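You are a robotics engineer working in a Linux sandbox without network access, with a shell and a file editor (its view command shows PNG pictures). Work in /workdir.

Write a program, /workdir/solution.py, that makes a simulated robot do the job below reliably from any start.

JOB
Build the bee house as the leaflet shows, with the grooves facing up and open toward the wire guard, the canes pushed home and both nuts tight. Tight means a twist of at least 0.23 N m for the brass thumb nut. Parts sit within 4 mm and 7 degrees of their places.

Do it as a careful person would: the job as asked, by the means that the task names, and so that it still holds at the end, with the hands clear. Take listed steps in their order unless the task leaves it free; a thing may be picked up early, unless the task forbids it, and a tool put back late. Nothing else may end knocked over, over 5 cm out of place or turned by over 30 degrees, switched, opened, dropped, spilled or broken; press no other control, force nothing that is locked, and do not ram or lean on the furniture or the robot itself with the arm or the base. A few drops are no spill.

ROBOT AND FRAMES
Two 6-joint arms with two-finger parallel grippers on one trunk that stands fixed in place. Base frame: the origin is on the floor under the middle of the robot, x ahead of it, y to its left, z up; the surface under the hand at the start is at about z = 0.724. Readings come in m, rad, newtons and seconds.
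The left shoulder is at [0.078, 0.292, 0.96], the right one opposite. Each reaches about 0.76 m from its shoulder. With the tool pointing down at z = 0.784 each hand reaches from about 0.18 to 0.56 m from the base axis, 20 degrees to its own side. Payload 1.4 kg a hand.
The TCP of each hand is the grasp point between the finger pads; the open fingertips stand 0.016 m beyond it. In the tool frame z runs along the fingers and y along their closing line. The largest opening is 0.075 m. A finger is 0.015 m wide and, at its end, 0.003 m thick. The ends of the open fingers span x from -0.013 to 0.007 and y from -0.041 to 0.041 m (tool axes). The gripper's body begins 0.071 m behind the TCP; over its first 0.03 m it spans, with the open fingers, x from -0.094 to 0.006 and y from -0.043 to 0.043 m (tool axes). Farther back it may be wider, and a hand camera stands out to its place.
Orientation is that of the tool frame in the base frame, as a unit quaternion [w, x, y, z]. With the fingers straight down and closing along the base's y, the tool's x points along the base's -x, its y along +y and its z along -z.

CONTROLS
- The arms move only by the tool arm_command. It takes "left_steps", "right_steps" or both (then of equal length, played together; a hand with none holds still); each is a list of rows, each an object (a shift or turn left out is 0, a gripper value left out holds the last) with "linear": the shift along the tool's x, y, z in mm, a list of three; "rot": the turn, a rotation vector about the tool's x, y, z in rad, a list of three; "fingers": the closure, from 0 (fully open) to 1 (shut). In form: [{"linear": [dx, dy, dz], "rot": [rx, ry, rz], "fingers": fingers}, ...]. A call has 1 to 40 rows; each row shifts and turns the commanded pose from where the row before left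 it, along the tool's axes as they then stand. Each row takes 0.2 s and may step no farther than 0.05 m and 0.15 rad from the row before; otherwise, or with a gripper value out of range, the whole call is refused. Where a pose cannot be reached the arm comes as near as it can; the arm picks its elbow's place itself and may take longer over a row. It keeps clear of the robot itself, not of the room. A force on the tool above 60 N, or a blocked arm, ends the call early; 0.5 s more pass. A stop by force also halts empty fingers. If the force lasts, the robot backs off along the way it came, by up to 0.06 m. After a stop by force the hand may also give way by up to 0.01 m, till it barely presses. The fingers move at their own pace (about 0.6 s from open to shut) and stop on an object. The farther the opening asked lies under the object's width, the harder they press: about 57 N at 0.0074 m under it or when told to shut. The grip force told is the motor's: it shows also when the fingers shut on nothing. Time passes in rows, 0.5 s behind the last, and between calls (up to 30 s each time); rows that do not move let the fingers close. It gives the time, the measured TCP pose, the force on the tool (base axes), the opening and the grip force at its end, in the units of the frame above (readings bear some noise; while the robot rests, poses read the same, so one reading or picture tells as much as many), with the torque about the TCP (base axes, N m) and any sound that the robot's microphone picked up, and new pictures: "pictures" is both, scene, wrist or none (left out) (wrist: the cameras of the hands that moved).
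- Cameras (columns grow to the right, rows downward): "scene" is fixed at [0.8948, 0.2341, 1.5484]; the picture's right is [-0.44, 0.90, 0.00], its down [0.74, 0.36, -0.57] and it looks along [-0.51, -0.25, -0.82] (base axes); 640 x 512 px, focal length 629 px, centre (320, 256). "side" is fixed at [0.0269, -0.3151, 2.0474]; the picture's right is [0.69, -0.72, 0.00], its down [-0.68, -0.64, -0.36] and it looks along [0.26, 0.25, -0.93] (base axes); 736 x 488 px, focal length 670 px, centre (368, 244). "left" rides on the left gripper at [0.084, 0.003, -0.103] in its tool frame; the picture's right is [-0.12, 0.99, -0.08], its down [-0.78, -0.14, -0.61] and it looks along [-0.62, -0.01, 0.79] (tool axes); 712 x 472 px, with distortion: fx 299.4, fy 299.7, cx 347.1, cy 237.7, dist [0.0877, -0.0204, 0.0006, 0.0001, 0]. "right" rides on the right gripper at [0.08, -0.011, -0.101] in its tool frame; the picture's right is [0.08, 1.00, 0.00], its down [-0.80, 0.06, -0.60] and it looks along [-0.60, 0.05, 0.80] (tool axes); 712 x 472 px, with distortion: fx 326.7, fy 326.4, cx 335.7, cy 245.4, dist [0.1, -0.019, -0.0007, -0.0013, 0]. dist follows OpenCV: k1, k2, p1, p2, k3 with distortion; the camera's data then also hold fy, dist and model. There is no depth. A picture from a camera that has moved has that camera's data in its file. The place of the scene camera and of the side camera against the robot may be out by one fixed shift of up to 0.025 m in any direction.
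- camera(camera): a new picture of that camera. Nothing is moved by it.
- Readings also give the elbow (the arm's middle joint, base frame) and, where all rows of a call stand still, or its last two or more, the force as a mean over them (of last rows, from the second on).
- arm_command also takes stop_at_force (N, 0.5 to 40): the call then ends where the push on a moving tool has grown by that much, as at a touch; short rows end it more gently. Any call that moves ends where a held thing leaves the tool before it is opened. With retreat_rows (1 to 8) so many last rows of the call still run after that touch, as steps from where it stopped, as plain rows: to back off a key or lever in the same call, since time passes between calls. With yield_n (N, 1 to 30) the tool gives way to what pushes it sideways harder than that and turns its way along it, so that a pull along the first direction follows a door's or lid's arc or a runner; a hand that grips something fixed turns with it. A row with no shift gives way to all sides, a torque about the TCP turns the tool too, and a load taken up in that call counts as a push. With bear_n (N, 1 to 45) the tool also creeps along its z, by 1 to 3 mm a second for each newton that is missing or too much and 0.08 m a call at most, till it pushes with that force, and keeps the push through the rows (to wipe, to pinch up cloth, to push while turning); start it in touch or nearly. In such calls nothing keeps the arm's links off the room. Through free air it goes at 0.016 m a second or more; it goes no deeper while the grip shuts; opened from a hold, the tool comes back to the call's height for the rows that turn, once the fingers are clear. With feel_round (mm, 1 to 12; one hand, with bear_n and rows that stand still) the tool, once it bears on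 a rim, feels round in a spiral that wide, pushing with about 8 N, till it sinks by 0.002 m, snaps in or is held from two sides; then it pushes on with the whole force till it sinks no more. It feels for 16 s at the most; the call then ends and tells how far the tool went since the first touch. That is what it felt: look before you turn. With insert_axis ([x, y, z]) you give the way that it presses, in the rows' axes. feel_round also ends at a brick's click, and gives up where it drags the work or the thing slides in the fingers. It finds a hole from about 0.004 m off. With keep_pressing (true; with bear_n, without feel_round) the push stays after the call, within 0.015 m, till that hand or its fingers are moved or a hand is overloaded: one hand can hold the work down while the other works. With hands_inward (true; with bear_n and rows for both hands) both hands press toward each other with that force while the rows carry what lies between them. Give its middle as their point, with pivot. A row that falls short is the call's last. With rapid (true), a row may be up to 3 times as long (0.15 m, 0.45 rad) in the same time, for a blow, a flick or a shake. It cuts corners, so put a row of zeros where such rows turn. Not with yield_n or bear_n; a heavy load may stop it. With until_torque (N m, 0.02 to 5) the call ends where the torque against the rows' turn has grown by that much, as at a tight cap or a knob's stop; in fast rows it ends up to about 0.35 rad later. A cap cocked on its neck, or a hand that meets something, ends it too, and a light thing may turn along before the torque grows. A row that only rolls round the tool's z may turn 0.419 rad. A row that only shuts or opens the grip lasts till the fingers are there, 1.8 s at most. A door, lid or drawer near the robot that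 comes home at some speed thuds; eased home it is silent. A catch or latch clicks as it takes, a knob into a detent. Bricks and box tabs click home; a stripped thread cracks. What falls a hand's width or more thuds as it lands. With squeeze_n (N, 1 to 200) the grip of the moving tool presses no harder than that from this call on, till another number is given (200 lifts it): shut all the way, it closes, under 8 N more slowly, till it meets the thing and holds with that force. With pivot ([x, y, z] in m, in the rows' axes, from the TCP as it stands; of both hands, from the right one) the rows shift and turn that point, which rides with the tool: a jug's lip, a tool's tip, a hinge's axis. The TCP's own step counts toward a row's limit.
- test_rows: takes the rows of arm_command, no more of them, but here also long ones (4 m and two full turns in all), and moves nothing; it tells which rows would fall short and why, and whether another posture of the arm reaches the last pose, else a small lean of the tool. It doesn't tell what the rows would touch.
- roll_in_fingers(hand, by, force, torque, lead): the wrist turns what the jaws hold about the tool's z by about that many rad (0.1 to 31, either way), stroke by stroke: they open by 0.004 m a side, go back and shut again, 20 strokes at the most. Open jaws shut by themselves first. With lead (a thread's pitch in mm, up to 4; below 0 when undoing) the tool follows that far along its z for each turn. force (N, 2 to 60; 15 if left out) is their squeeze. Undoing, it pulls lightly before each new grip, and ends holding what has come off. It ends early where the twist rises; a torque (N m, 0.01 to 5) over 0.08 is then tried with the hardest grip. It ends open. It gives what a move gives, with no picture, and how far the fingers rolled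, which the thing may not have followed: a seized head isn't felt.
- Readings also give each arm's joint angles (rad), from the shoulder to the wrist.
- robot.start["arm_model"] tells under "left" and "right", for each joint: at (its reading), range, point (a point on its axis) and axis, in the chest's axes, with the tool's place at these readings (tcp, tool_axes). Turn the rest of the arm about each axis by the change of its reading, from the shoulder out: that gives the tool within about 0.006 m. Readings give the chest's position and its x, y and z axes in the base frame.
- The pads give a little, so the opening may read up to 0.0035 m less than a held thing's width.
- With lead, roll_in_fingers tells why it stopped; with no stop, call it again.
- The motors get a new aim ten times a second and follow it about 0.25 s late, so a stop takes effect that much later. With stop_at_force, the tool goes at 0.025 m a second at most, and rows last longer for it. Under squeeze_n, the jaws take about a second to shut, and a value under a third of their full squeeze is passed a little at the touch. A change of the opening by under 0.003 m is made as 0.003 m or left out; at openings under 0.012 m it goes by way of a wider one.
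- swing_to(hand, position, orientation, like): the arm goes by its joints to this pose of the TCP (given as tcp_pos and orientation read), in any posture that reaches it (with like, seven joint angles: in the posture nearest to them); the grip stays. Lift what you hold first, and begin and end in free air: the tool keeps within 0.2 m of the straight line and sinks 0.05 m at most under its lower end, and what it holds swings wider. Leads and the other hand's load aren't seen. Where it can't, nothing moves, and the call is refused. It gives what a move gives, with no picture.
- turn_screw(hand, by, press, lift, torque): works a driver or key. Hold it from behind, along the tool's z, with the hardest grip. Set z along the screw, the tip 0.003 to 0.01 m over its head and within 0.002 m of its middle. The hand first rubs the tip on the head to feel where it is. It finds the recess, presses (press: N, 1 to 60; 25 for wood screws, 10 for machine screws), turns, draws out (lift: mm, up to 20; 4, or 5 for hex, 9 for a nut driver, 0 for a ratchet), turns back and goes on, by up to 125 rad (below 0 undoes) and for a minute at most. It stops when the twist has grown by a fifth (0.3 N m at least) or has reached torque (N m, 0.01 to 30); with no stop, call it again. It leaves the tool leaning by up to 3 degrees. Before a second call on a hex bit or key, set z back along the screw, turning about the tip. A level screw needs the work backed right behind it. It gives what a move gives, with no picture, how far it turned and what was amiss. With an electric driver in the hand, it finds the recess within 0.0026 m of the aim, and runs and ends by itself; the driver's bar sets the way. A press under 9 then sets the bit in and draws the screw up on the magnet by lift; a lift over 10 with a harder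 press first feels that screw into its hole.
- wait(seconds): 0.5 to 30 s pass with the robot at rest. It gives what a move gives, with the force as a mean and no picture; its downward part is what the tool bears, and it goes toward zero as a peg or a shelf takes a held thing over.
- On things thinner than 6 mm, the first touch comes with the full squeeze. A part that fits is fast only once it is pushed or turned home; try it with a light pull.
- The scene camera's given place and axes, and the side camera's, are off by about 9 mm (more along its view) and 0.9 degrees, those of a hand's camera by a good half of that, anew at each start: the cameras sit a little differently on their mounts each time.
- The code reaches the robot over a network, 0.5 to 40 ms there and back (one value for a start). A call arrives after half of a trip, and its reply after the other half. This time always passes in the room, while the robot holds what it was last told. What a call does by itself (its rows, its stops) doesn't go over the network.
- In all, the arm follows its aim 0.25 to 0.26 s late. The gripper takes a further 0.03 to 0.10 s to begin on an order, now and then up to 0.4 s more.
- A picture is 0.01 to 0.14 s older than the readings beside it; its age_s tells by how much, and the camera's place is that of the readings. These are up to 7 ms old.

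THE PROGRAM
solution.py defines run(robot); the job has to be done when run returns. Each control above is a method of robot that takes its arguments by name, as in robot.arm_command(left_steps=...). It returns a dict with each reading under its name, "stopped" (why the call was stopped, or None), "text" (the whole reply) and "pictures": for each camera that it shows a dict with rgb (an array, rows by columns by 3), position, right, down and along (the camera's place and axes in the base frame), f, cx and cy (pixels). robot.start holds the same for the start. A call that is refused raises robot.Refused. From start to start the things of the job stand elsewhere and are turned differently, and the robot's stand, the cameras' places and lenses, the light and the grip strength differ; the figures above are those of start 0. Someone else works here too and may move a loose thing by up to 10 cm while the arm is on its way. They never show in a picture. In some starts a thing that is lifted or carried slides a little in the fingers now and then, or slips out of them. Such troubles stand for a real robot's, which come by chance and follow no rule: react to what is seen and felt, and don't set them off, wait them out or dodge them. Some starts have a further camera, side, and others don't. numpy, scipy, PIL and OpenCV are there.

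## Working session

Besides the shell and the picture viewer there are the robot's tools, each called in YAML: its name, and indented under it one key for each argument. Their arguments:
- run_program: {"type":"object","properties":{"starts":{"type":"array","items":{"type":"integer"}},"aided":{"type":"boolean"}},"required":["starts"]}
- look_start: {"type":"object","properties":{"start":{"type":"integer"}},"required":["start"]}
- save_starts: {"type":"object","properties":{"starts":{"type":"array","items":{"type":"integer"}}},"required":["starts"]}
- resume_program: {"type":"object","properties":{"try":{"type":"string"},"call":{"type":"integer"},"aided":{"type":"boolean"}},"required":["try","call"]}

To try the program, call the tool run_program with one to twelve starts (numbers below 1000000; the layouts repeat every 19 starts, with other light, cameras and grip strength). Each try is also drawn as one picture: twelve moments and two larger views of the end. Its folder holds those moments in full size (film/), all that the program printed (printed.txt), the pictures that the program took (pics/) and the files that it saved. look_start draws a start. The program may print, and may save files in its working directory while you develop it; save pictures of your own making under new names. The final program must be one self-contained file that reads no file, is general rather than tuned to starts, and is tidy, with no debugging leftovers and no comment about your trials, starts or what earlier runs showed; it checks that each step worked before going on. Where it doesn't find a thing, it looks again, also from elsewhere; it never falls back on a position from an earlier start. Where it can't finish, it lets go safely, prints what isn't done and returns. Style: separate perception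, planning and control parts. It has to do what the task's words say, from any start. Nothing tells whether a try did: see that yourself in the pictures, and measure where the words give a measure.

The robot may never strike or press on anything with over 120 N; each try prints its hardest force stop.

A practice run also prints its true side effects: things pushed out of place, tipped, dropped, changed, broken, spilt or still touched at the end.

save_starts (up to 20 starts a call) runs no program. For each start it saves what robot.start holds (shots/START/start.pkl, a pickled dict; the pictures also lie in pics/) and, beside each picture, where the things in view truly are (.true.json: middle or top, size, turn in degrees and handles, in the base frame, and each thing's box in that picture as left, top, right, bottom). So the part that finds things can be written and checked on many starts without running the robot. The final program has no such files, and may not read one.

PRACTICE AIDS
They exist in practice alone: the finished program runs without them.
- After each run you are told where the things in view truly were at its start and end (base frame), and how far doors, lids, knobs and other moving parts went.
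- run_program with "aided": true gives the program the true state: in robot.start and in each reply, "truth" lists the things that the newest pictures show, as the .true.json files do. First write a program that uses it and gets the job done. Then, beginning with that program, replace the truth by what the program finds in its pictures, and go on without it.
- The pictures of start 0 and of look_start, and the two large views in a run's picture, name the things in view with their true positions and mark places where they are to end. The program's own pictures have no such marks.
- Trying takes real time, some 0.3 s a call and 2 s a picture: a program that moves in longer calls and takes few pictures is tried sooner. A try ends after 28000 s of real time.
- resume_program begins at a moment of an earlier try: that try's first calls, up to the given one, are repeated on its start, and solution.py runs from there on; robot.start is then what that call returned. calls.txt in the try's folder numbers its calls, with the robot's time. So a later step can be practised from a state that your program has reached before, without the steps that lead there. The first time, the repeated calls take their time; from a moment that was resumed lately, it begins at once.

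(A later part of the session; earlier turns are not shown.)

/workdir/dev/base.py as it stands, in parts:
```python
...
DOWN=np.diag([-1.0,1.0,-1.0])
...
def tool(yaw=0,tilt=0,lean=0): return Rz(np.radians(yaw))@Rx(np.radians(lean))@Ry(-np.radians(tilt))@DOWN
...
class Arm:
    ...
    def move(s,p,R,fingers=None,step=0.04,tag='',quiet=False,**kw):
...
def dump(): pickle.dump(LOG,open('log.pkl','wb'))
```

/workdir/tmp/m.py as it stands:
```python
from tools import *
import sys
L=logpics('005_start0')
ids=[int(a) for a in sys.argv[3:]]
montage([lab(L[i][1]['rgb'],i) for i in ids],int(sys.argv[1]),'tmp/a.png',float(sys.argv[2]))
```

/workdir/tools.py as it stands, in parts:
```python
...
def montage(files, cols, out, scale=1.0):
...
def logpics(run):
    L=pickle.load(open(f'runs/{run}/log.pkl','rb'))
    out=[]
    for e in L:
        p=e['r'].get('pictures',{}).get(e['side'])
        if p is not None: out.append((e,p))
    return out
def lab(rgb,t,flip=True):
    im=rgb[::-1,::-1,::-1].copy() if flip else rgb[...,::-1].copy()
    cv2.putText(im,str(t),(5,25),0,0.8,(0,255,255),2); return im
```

View /workdir/tmp/a.png

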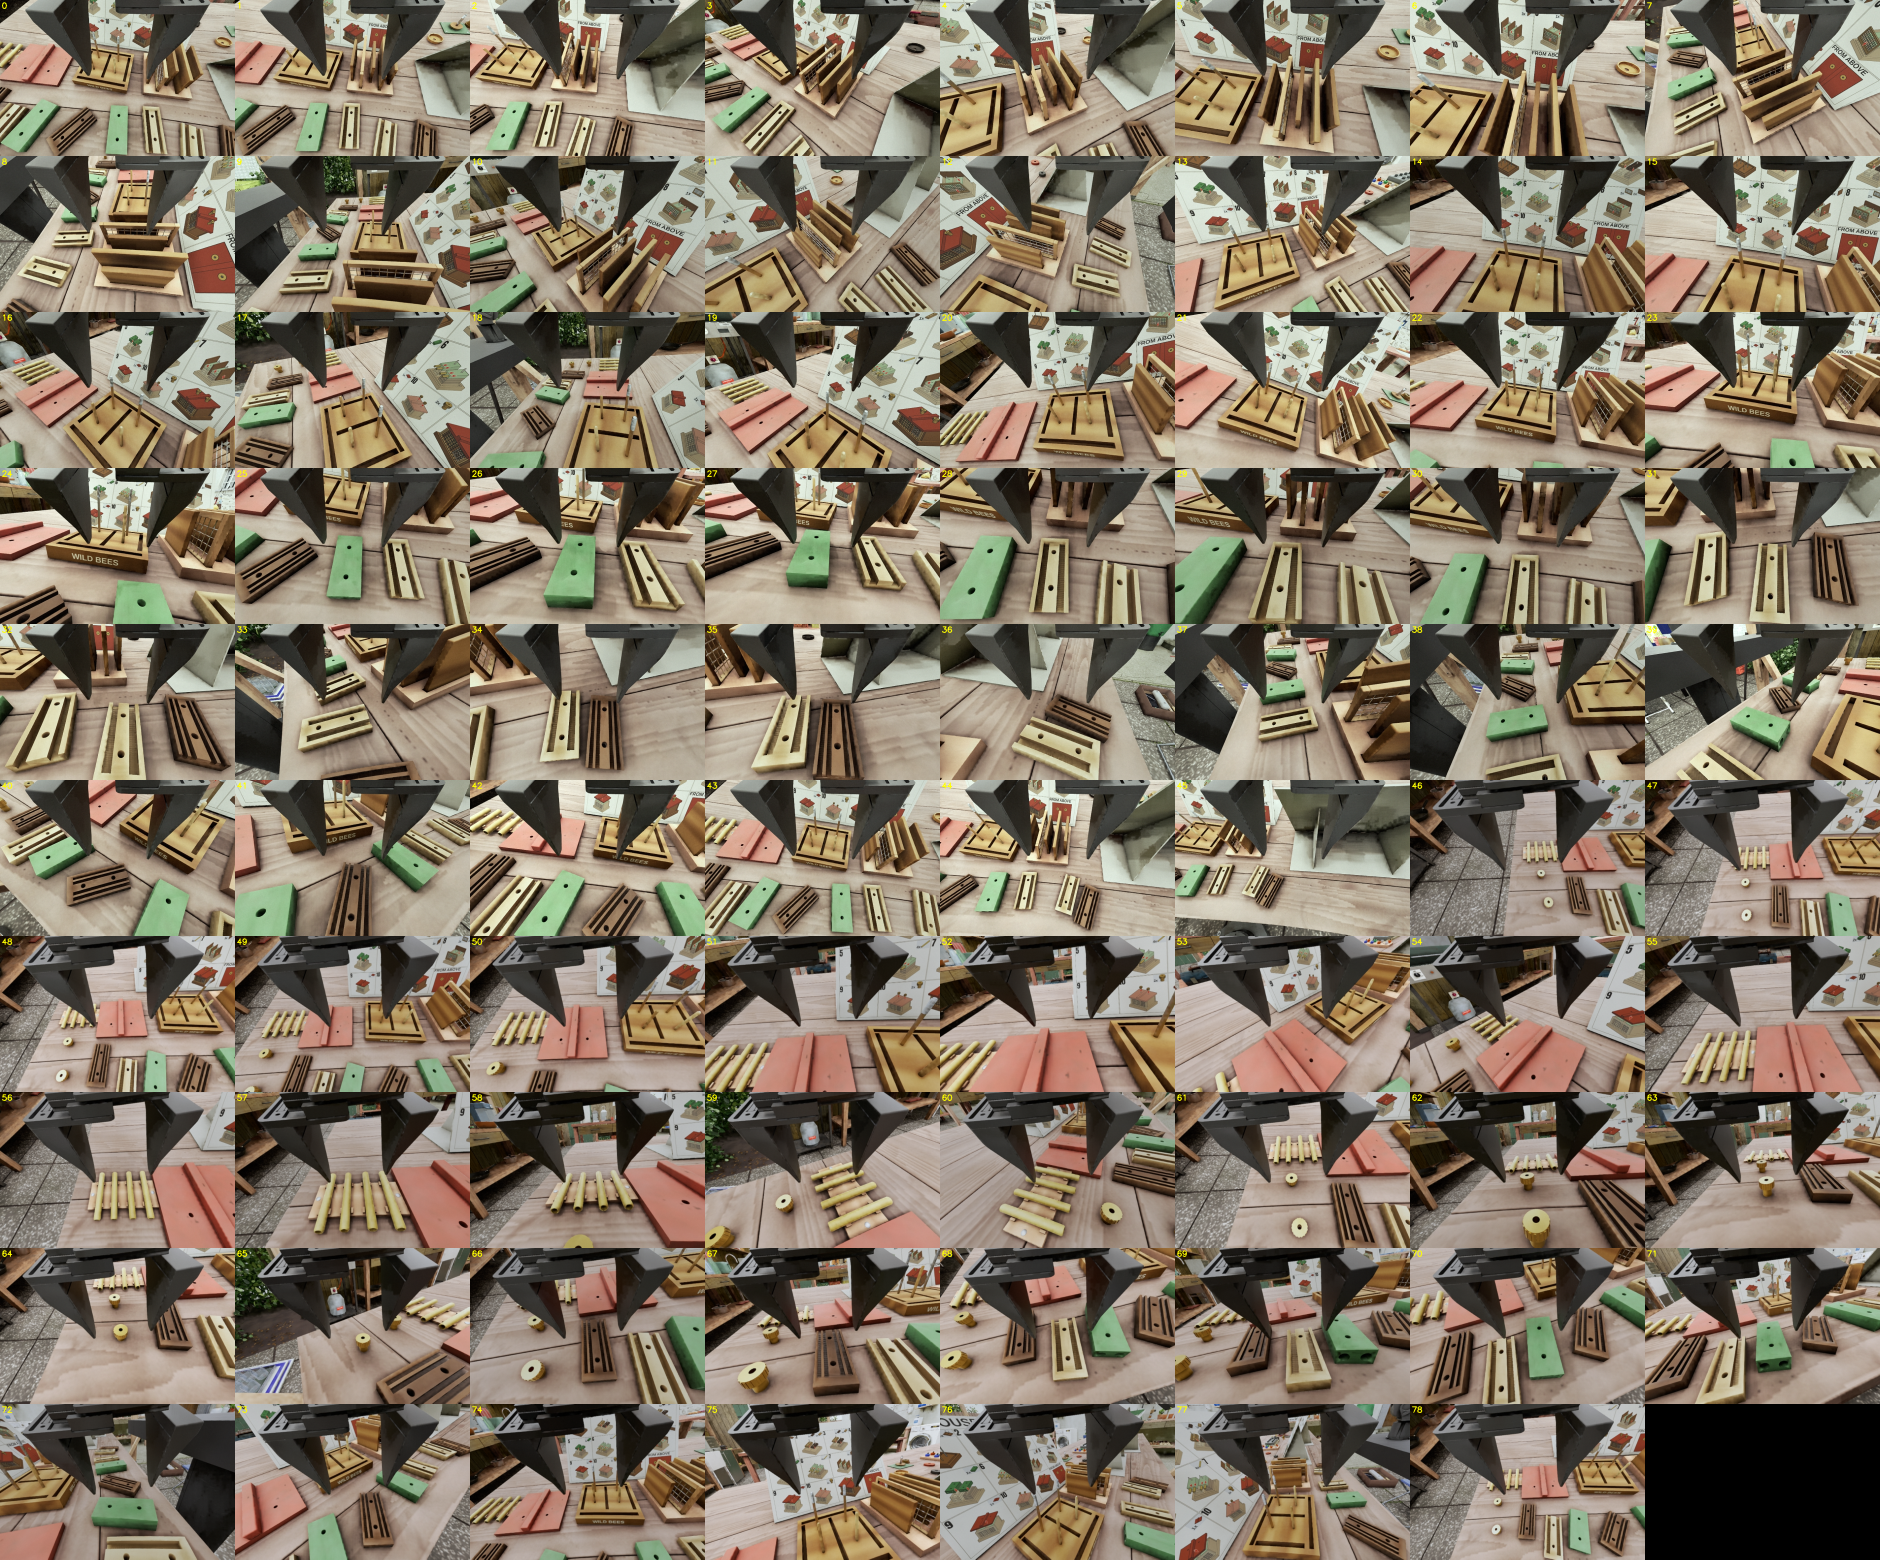

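```bash
cd /workdir; ./py tmp/m.py 2 1.3 20 24 62 71 57 12
```

```text
(no output)
```

View /workdir/tmp/a.png

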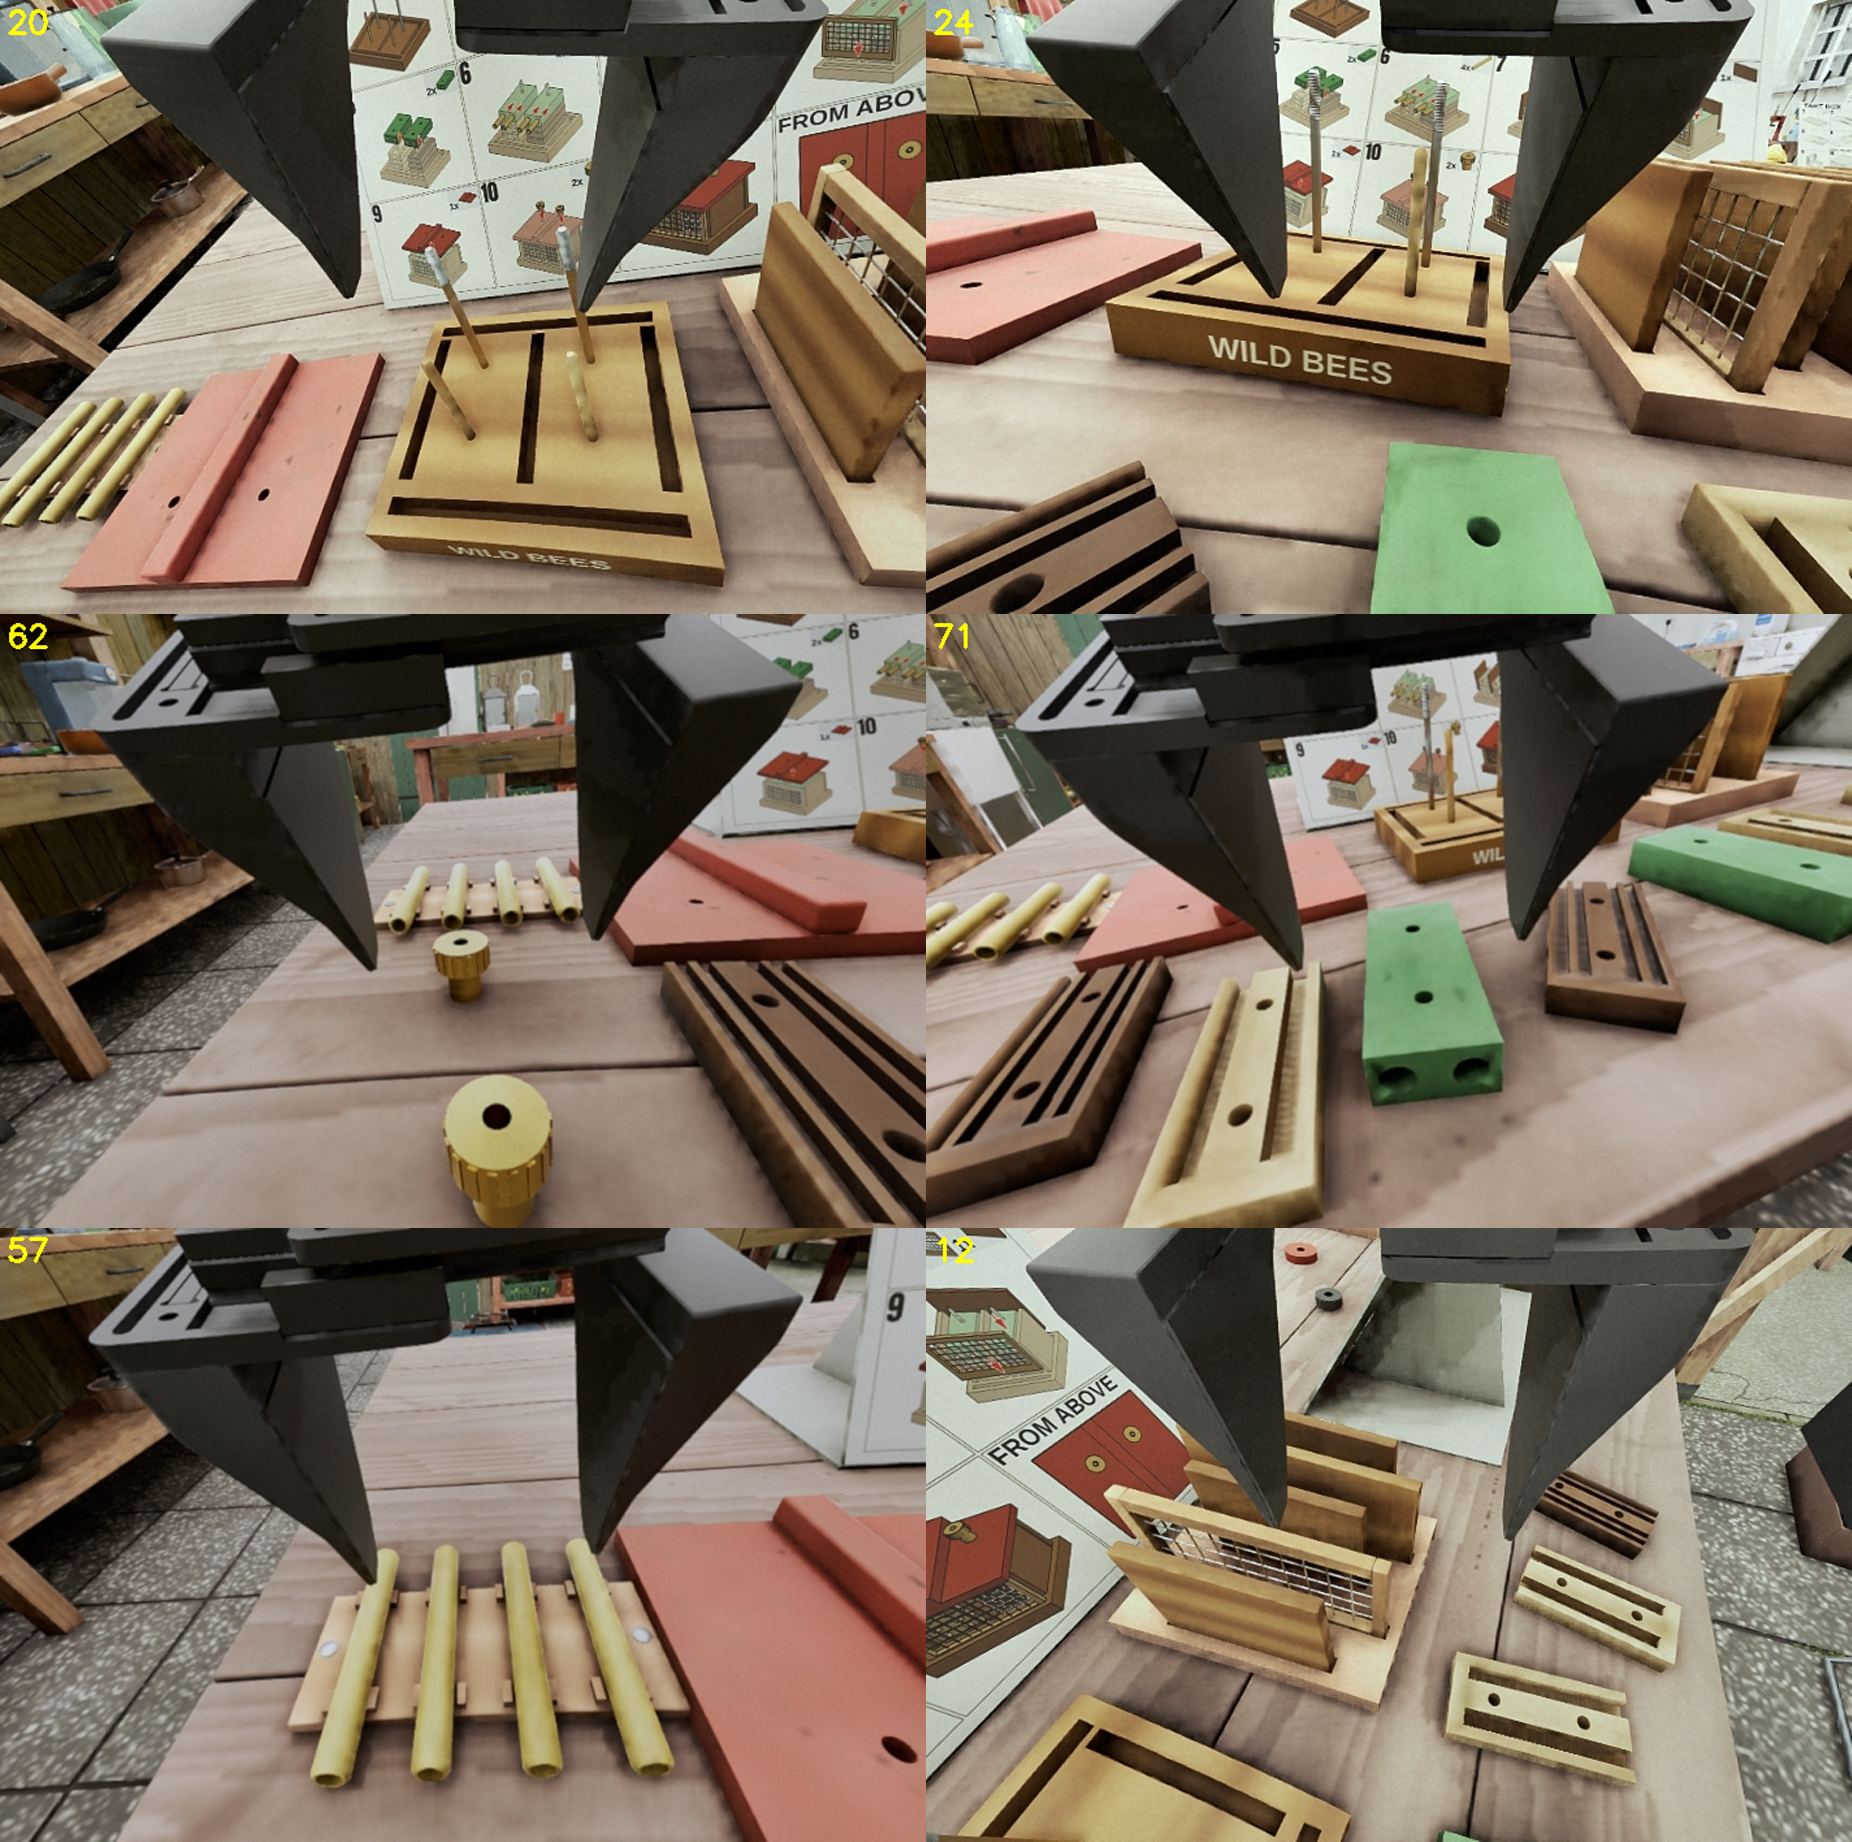

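```bash
cd /workdir; cat dev/e1.py; cat tmp/tab.py; tail -30 runs/006_start0/printed.txt
```

```text
def run(robot):
    L=Arm(robot,'left'); A=Arm(robot,'right')
    L.move([0.25,0.48,0.98],DOWN)
    R=tool(0,25)
    p=np.array([0.42,-0.1,0.88])
    A.move(p,R)
    for ax in range(3):
        for st in [0.5]*8+[-0.5]*12+[0.5]*4:
            p=p.copy();p[ax]+=st/1000
            A.move(p,R,tag=f'{ax} {st}')
    for k in range(3):
        r=robot.wait(seconds=2);A.read(r);print('wait',(A.p-p)*1000,r['right_force'])
    for f in (0,0.2,0.4,0.6,0.7,0.8,0.9,1.0):
        r=A.move([0.33,-0.28,0.84],tool(-20,0),fingers=f)
        r=A.move([0.33,-0.28,0.84],tool(-20,0),fingers=f,pictures='both');print(f,r['right_width'],r['right_grasp_force'])
    A.move([0.40,-0.055,0.80],tool(0,10),pictures='both')
    A.move([0.405,-0.045,0.76],tool(0,10),pictures='both')
    for k in range(8):
        r=A.move([0.41+k*0.005,-0.045,0.76],tool(0,10),pictures='wrist');print([ (t['centre'],t['yaw']) for t in r['truth'] if 'floor' in t['name']] if isinstance(r['truth'],list) else r['truth'])
    A.move([0.39,-0.045,0.80],tool(0,10),pictures='both')
    dump()
import json,glob
for s in [0,19,38,1,20,4,23,6,25]:
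    things={}
    for f in glob.glob(f'shots/{s}/pics/*.true.json'):
        for t in json.load(open(f))['things']:
            things[(t['name'],tuple(t['centre']))]=t
    print('== start',s, 'z',min(t['foot_top_z'][0] for t in things.values()))
    by={}
    for (n,c),t in sorted(things.items()):
        by.setdefault(n,[]).append(f"({c[0]:.3f},{c[1]:.3f},{t['yaw']:.0f})")
    for n,v in by.items(): print('  ',n,' '.join(v))
right  cmd [ 0.33 -0.28  0.84] err mm [-0.3  0.1 -0.8] dq mrad [-1.   2.1  1.4 -1.9 -2.3 -0.4] F [-0.6, 0.5, 0.2] None
0.7 0.0232 0.1
right  cmd [ 0.33 -0.28  0.84] err mm [-0.3  0.1 -0.8] dq mrad [-1.   2.1  1.4 -1.9 -2.3 -0.4] F [-0.3, 0.8, -0.8] None
right  cmd [ 0.33 -0.28  0.84] err mm [-0.3  0.1 -0.8] dq mrad [-1.   2.1  1.4 -1.9 -2.3 -0.4] F [-0.6, 0.8, 0.1] None
0.8 0.0148 0.2
right  cmd [ 0.33 -0.28  0.84] err mm [-0.3  0.1 -0.8] dq mrad [-1.   2.1  1.4 -1.9 -2.3 -0.4] F [0.5, -0.2, 0.1] None
right  cmd [ 0.33 -0.28  0.84] err mm [-0.3  0.1 -0.8] dq mrad [-1.   2.1  1.4 -1.9 -2.3 -0.4] F [0.6, 0.2, 0.4] None
0.9 0.008 0.0
right  cmd [ 0.33 -0.28  0.84] err mm [-0.3  0.1 -0.8] dq mrad [-1.   2.1  1.4 -1.9 -2.3 -0.4] F [-0.5, -0.9, -0.6] None
right  cmd [ 0.33 -0.28  0.84] err mm [-0.3  0.1 -0.8] dq mrad [-1.   2.1  1.4 -1.9 -2.3 -0.4] F [-0.7, 0.7, 0.0] None
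1.0 0.0 43.6
right  cmd [ 0.4   -0.055  0.8  ] err mm [-0.6  0.8  0.7] dq mrad [-0.3 -4.9  5.9 -5.3 -6.8 -0. ] F [-3.4, -2.3, 0.9] None
right  cmd [ 0.405 -0.045  0.76 ] err mm [-0.2 -0.2  1.2] dq mrad [-3.1 -5.6  5.4 -2.8 -8.3 -2.7] F [1.3, 0.1, -0.4] None
right  cmd [ 0.41  -0.045  0.76 ] err mm [-0.2  1.2  2.2] dq mrad [ 2.  -9.3  7.6 -6.4 -1.5 -0.3] F [-1.9, -1.0, 0.5] None
[([0.5, -0.059, 0.787], -98.0)]
right  cmd [ 0.415 -0.045  0.76 ] err mm [-2.1  1.1  1.5] dq mrad [ 4.4 -4.9  2.6  4.4 -0.9  0.6] F [-2.4, -1.0, 0.5] None
[([0.5, -0.059, 0.787], -98.0)]
right  cmd [ 0.42  -0.045  0.76 ] err mm [-6.6  0.7  1.4] dq mrad [ 7.  -7.2  8.  14.4 -7.   2.2] F [-3.0, -0.4, 2.9] None
[([0.5, -0.059, 0.787], -98.0)]
right  cmd [ 0.425 -0.045  0.76 ] err mm [-9.5  0.7  2. ] dq mrad [  8.6  -7.2   5.8  27.8 -11.7   4.5] F [-4.1, -1.7, 1.8] None
[([0.502, -0.059, 0.787], -98.0)]
right  cmd [ 0.43  -0.045  0.76 ] err mm [-9.1  0.5  2.9] dq mrad [  7.6  -8.2   3.9  30.8 -11.6   3.6] F [-3.2, -1.3, 1.3] None
[([0.506, -0.059, 0.787], -98.0)]
right  cmd [ 0.435 -0.045  0.76 ] err mm [-8.9  1.   3.2] dq mrad [  7.7  -8.1   2.4  31.  -13.3   1.7] F [-3.6, -1.8, 1.5] None
[([0.511, -0.059, 0.787], -98.0)]
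right  cmd [ 0.44  -0.045  0.76 ] err mm [-10.7   1.    3.4] dq mrad [  9.9 -11.6   8.5  31.4 -12.3   3.9] F [-6.1, -3.0, 2.9] None
[([0.513, -0.059, 0.787], -98.0)]
right  cmd [ 0.445 -0.045  0.76 ] err mm [-10.    1.3   4.2] dq mrad [  8.3 -12.3   6.6  31.8 -15.7   2.4] F [-5.8, -3.2, 2.1] None
[([0.519, -0.059, 0.787], -99.0)]
right  cmd [ 0.39  -0.045  0.8  ] err mm [-1.   1.  -0.9] dq mrad [ 2.5  4.1 -3.2  2.6 -2.4 -1.2] F [1.9, 2.0, -1.5] None
```

```bash
cd /workdir; cat > tmp/m6.py <<'E'
from tools import *
import sys
L=logpics('006_start0')
print(len(L))
montage([lab(L[i][1]['rgb'],i) for i in (0,2,4,5,6,7)],3,'tmp/a.png',0.9)
fs=[f'shots/{s}/pics/000_scene.png' for s in range(19)]
montage(fs,5,'tmp/b.png',0.62)
E
./py tmp/m6.py
```

```text
19
```

View /workdir/tmp/a.png

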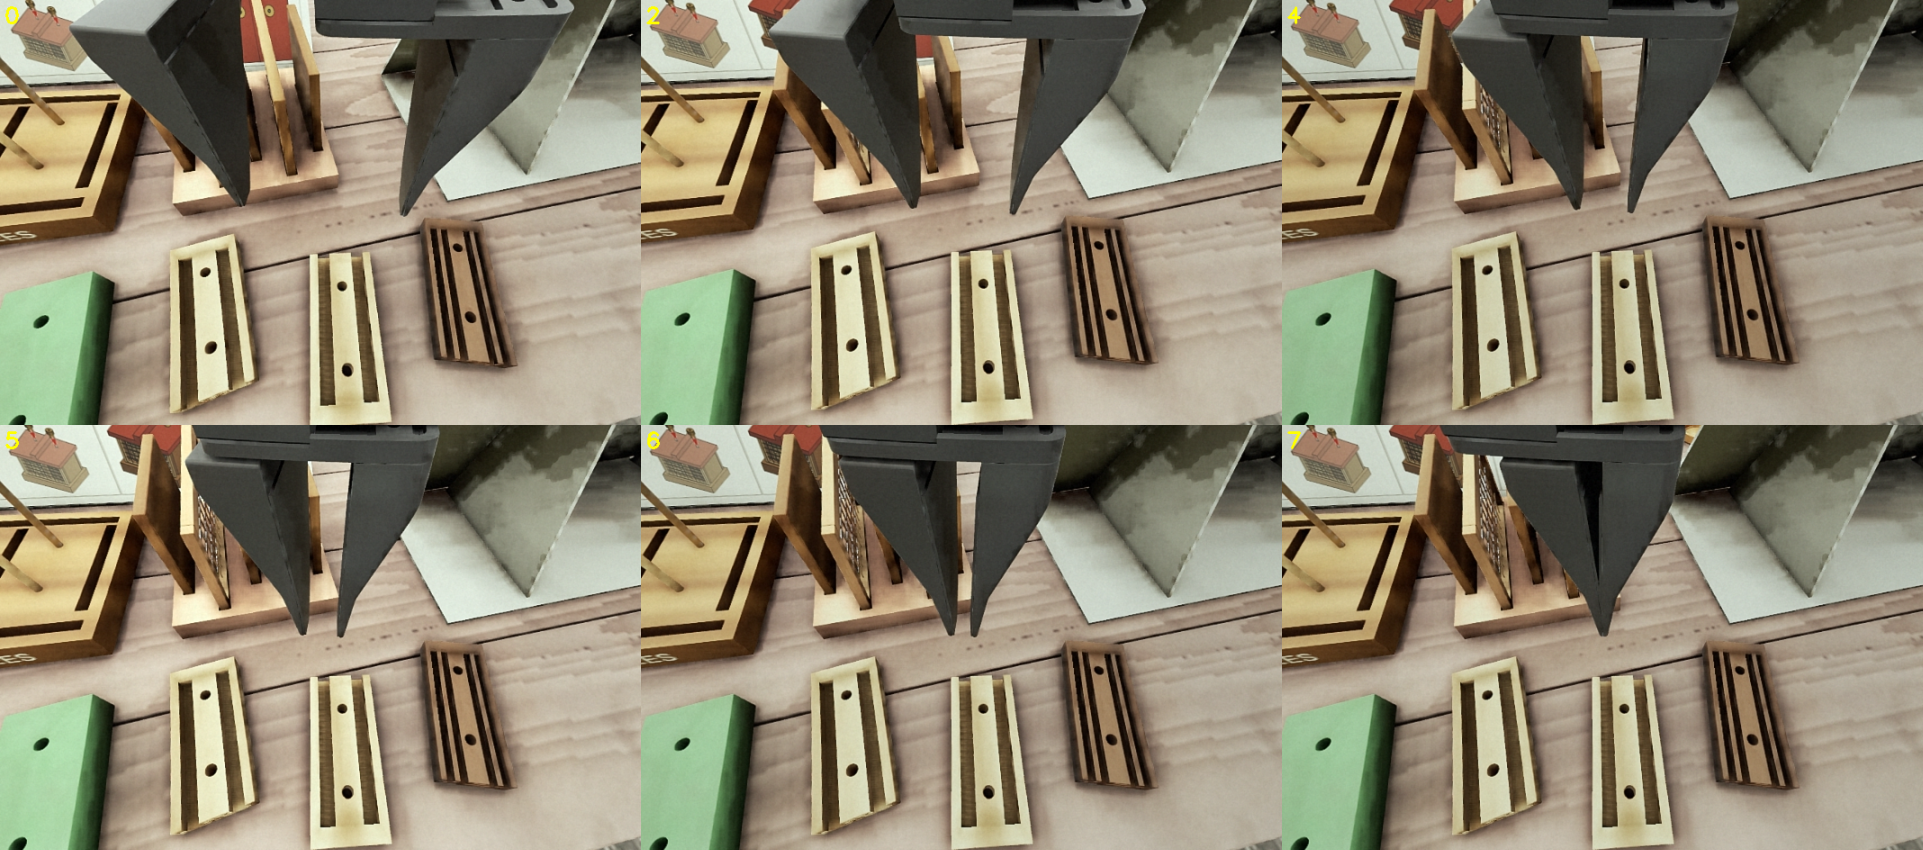

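View /workdir/tmp/b.png

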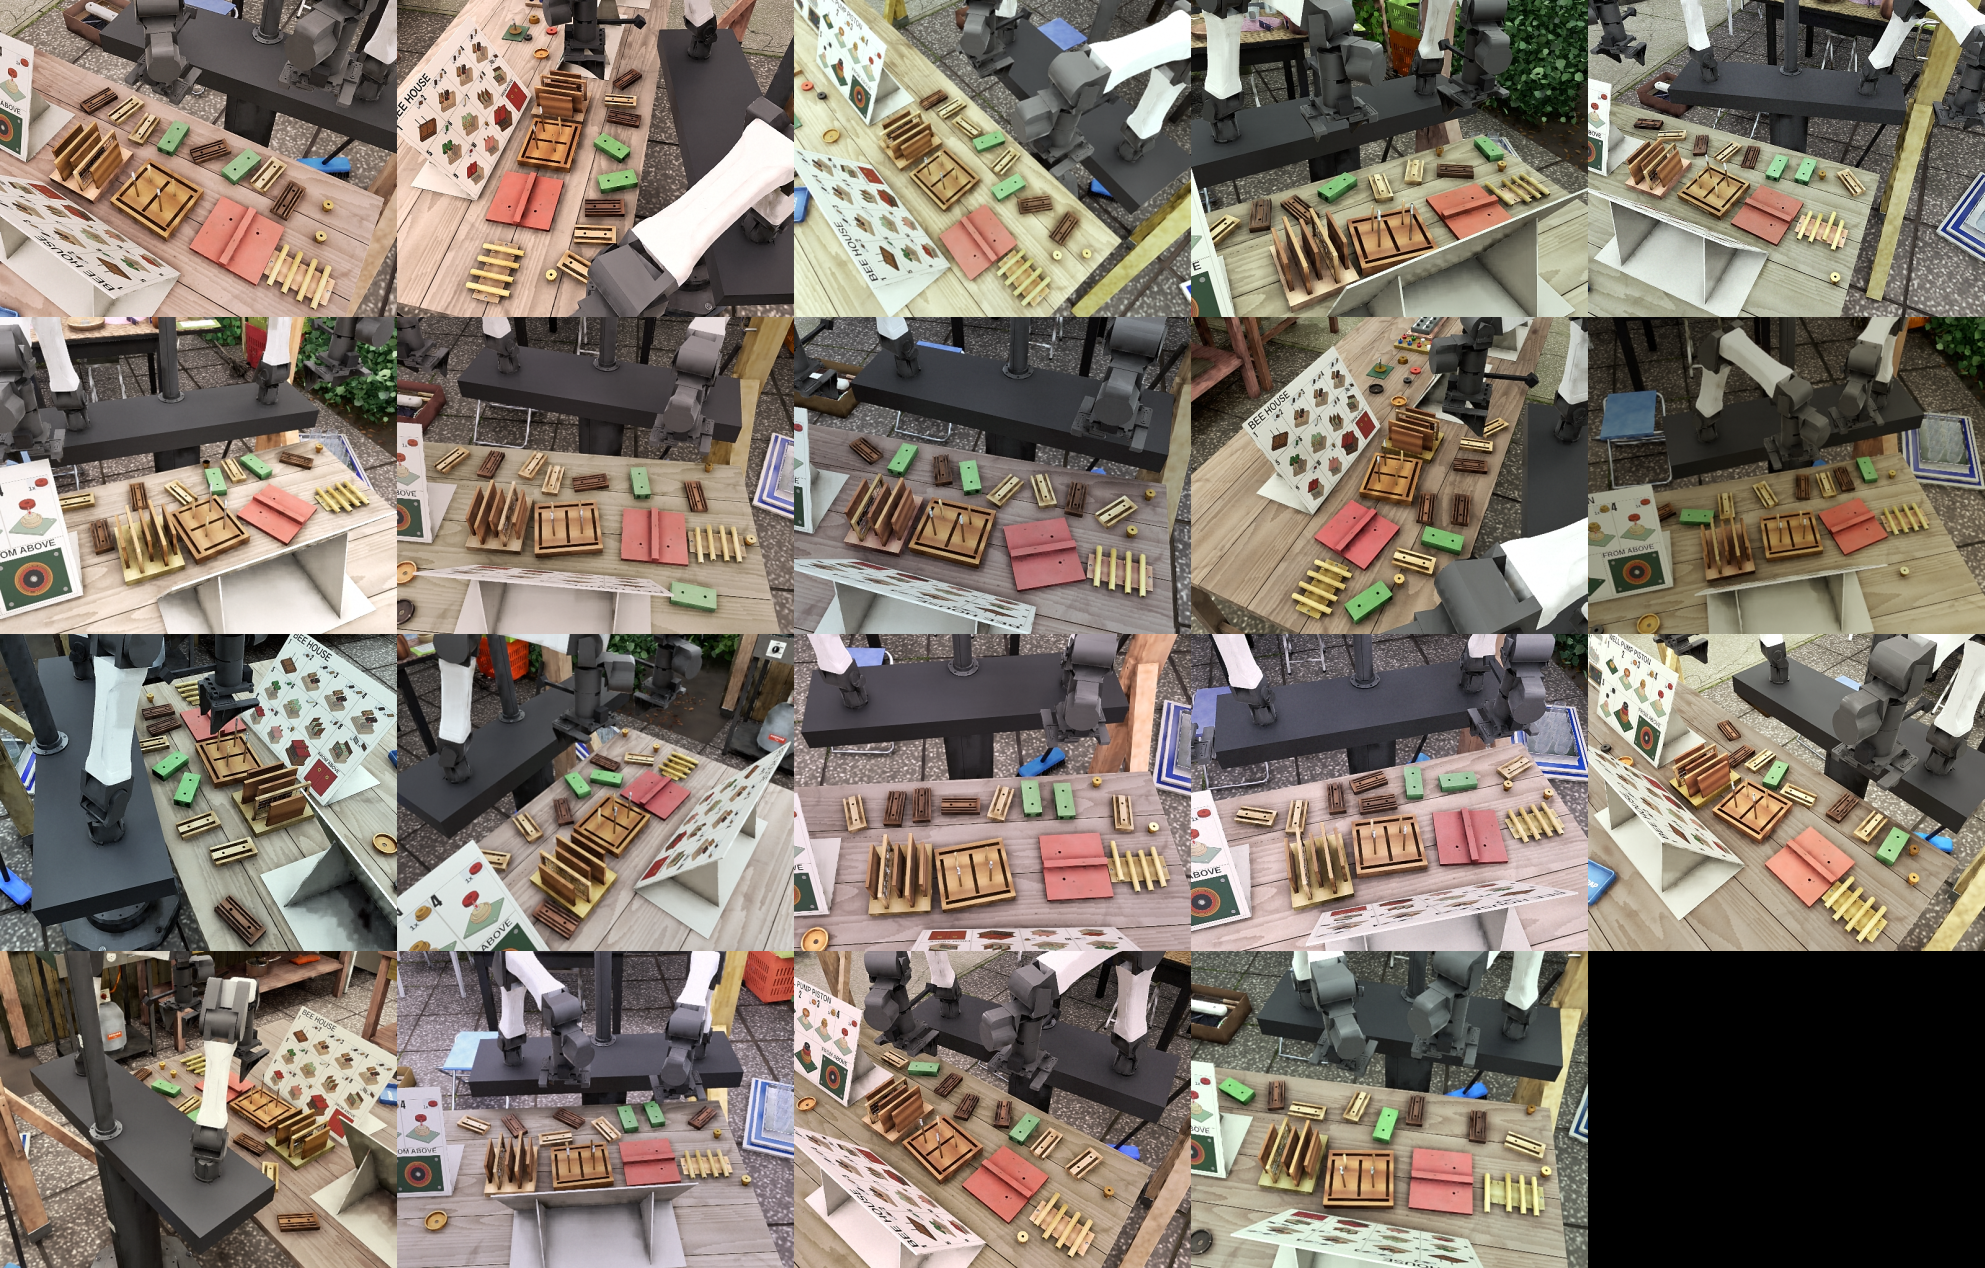

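```bash
cd /workdir; cat > dev/e2.py <<'E'
def run(robot):
    L=Arm(robot,'left'); A=Arm(robot,'right')
    L.move([0.25,0.48,0.98],DOWN)
    A.move([0.40,-0.055,0.85],tool(0,10),fingers=1)
    A.move([0.405,-0.045,0.757],tool(-8,15))
    for k in range(1,6):
        r=A.move([0.405+k*0.0165,-0.045-k*0.0023,0.757],tool(-8,15),step=0.005)
    A.move([0.45,-0.045,0.78],tool(-8,15))
    A.move([0.39,-0.145,0.90],tool(0,10),pictures='both')
    dump()
E
cat dev/base.py dev/e2.py > solution.py
```

```text
(no output)
```

run_program:
  starts: [0]

```text
start 0: the program ran to its end; ended at 14 s after 10 calls; force stops 0; side effects: none; picture: runs/008_start0/film.png
truly, at the start (base frame, m): bee house floor middle [0.5, -0.059, 0.787], turned -98.0 degrees; pale nest tray middle [0.316, 0.156, 0.732], turned 76.0 degrees; pale nest tray middle [0.327, -0.199, 0.732], turned -89.0 degrees; pale nest tray middle [0.289, -0.282, 0.732], turned 76.0 degrees; dark nest tray middle [0.363, 0.223, 0.732], turned 82.0 degrees; dark nest tray middle [0.293, -0.372, 0.732], turned -112.0 degrees; dark nest tray middle [0.315, -0.006, 0.732], turned 48.0 degrees; cane block middle [0.321, -0.112, 0.736], turned 90.0 degrees; cane block middle [0.325, 0.085, 0.736], turned -110.0 degrees; bamboo cane middle [0.534, 0.351, 0.736], turned -93.0 degrees; bamboo cane middle [0.532, 0.321, 0.736], turned -93.0 degrees; bamboo cane middle [0.53, 0.288, 0.736], turned -93.0 degrees; bamboo cane middle [0.528, 0.256, 0.736], turned -93.0 degrees; short wall middle [0.496, -0.196, 0.775], turned -3.0 degrees; long wall middle [0.491, -0.28, 0.775], turned -3.0 degrees; short wall middle [0.493, -0.252, 0.775], turned -3.0 degrees
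truly, at the end (base frame, m): bee house floor middle [0.557, -0.062, 0.787], turned -98.0 degrees; pale nest tray middle [0.316, 0.156, 0.732], turned 76.0 degrees; pale nest tray middle [0.327, -0.199, 0.732], turned -89.0 degrees; pale nest tray middle [0.289, -0.282, 0.732], turned 76.0 degrees; dark nest tray middle [0.363, 0.223, 0.732], turned 82.0 degrees; dark nest tray middle [0.293, -0.372, 0.732], turned -112.0 degrees; dark nest tray middle [0.315, -0.006, 0.732], turned 48.0 degrees; cane block middle [0.321, -0.112, 0.736], turned 90.0 degrees; cane block middle [0.325, 0.085, 0.736], turned -110.0 degrees; bamboo cane middle [0.534, 0.351, 0.736], turned -93.0 degrees; bamboo cane middle [0.532, 0.321, 0.736], turned -93.0 degrees; bamboo cane middle [0.53, 0.288, 0.736], turned -93.0 degrees; bamboo cane middle [0.528, 0.256, 0.736], turned -93.0 degrees; short wall middle [0.496, -0.196, 0.775], turned -3.0 degrees; long wall middle [0.491, -0.28, 0.775], turned -3.0 degrees; short wall middle [0.493, -0.252, 0.775], turned -3.0 degrees
left  cmd [0.25 0.48 0.98] err mm [-1.8  1.4 -0.1] dq mrad [-1.2 -0.8  2.7 -0.5 11.2 -1.2] F [0.3, -0.8, 0.4] None
right  cmd [ 0.4   -0.055  0.85 ] err mm [-0.9  0.   0.7] dq mrad [-0.8 -4.2  4.3 -0.3 -4.4  3.5] F [-4.1, -2.0, -0.4] None
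right  cmd [ 0.405 -0.045  0.757] err mm [1.7 0.6 3.6] dq mrad [-3.3 -7.3 -2.9  3.1 -5.9 -3.7] F [-1.3, -1.3, 0.2] None
right  cmd [ 0.4215 -0.0473  0.757 ] err mm [-8.2  0.7  2.3] dq mrad [  6.4  -7.9   3.   27.4 -14.9  -0.9] F [-5.9, -1.3, 4.0] None
right  cmd [ 0.438  -0.0496  0.757 ] err mm [-8.5  2.1  3.6] dq mrad [  8.3 -12.    5.5  25.7 -16.    0.8] F [-3.8, 0.3, 0.4] None
right  cmd [ 0.4545 -0.0519  0.757 ] err mm [-9.1  2.8  4.1] dq mrad [  9.1 -10.8   1.2  32.4 -17.7   2. ] F [-3.4, -1.5, 1.3] None
right  cmd [ 0.471  -0.0542  0.757 ] err mm [-12.    2.5   4.8] dq mrad [ 10.4 -14.9   6.3  39.6 -20.3  -0. ] F [-4.1, -2.0, 2.8] None
right  cmd [ 0.4875 -0.0565  0.757 ] err mm [-14.6   3.8   6.8] dq mrad [ 12.3 -20.8  10.   47.1 -27.    2.7] F [-4.0, 0.2, 3.3] None
right  cmd [ 0.45  -0.045  0.78 ] err mm [-2.1 -0.7 -3.8] dq mrad [-0.5  7.3  2.3 -0.2 -5.2 -1.7] F [3.1, 1.5, -0.2] None
right  cmd [ 0.39  -0.145  0.9  ] err mm [-0.2  0.  -3.6] dq mrad [  1.1   3.7   9.4 -12.1   1.7  -1. ] F [1.7, 1.3, 0.5] None
```

```bash
cd /workdir; cat > tmp/f.py <<'E'
from tools import *
L=logpics('006_start0')
ims=[]
for i in (0,4):
    im=L[i][1]['rgb'][::-1,::-1,::-1][:260].astype(np.float32)
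    im=(255*(im/255)**0.55).astype(np.uint8)
    im=cv2.resize(im,None,fx=2.7,fy=2.7,interpolation=cv2.INTER_CUBIC)
    for x in range(0,712,20):
        for y in range(0,260,20):
            cv2.circle(im,(int((x+.5)*2.7),int((y+.5)*2.7)),1,(0,0,255),-1)
        cv2.putText(im,str(x),(int(x*2.7)-10,12),0,0.4,(0,255,255),1)
    for y in range(0,260,20): cv2.putText(im,str(y),(0,int(y*2.7)+5),0,0.4,(0,255,255),1)
    ims.append(im)
    print(L[i][0]['r']['right_width'])
montage(ims,1,'tmp/a.png')
E
./py tmp/f.py
```

```text
0.0749
0.0232
```

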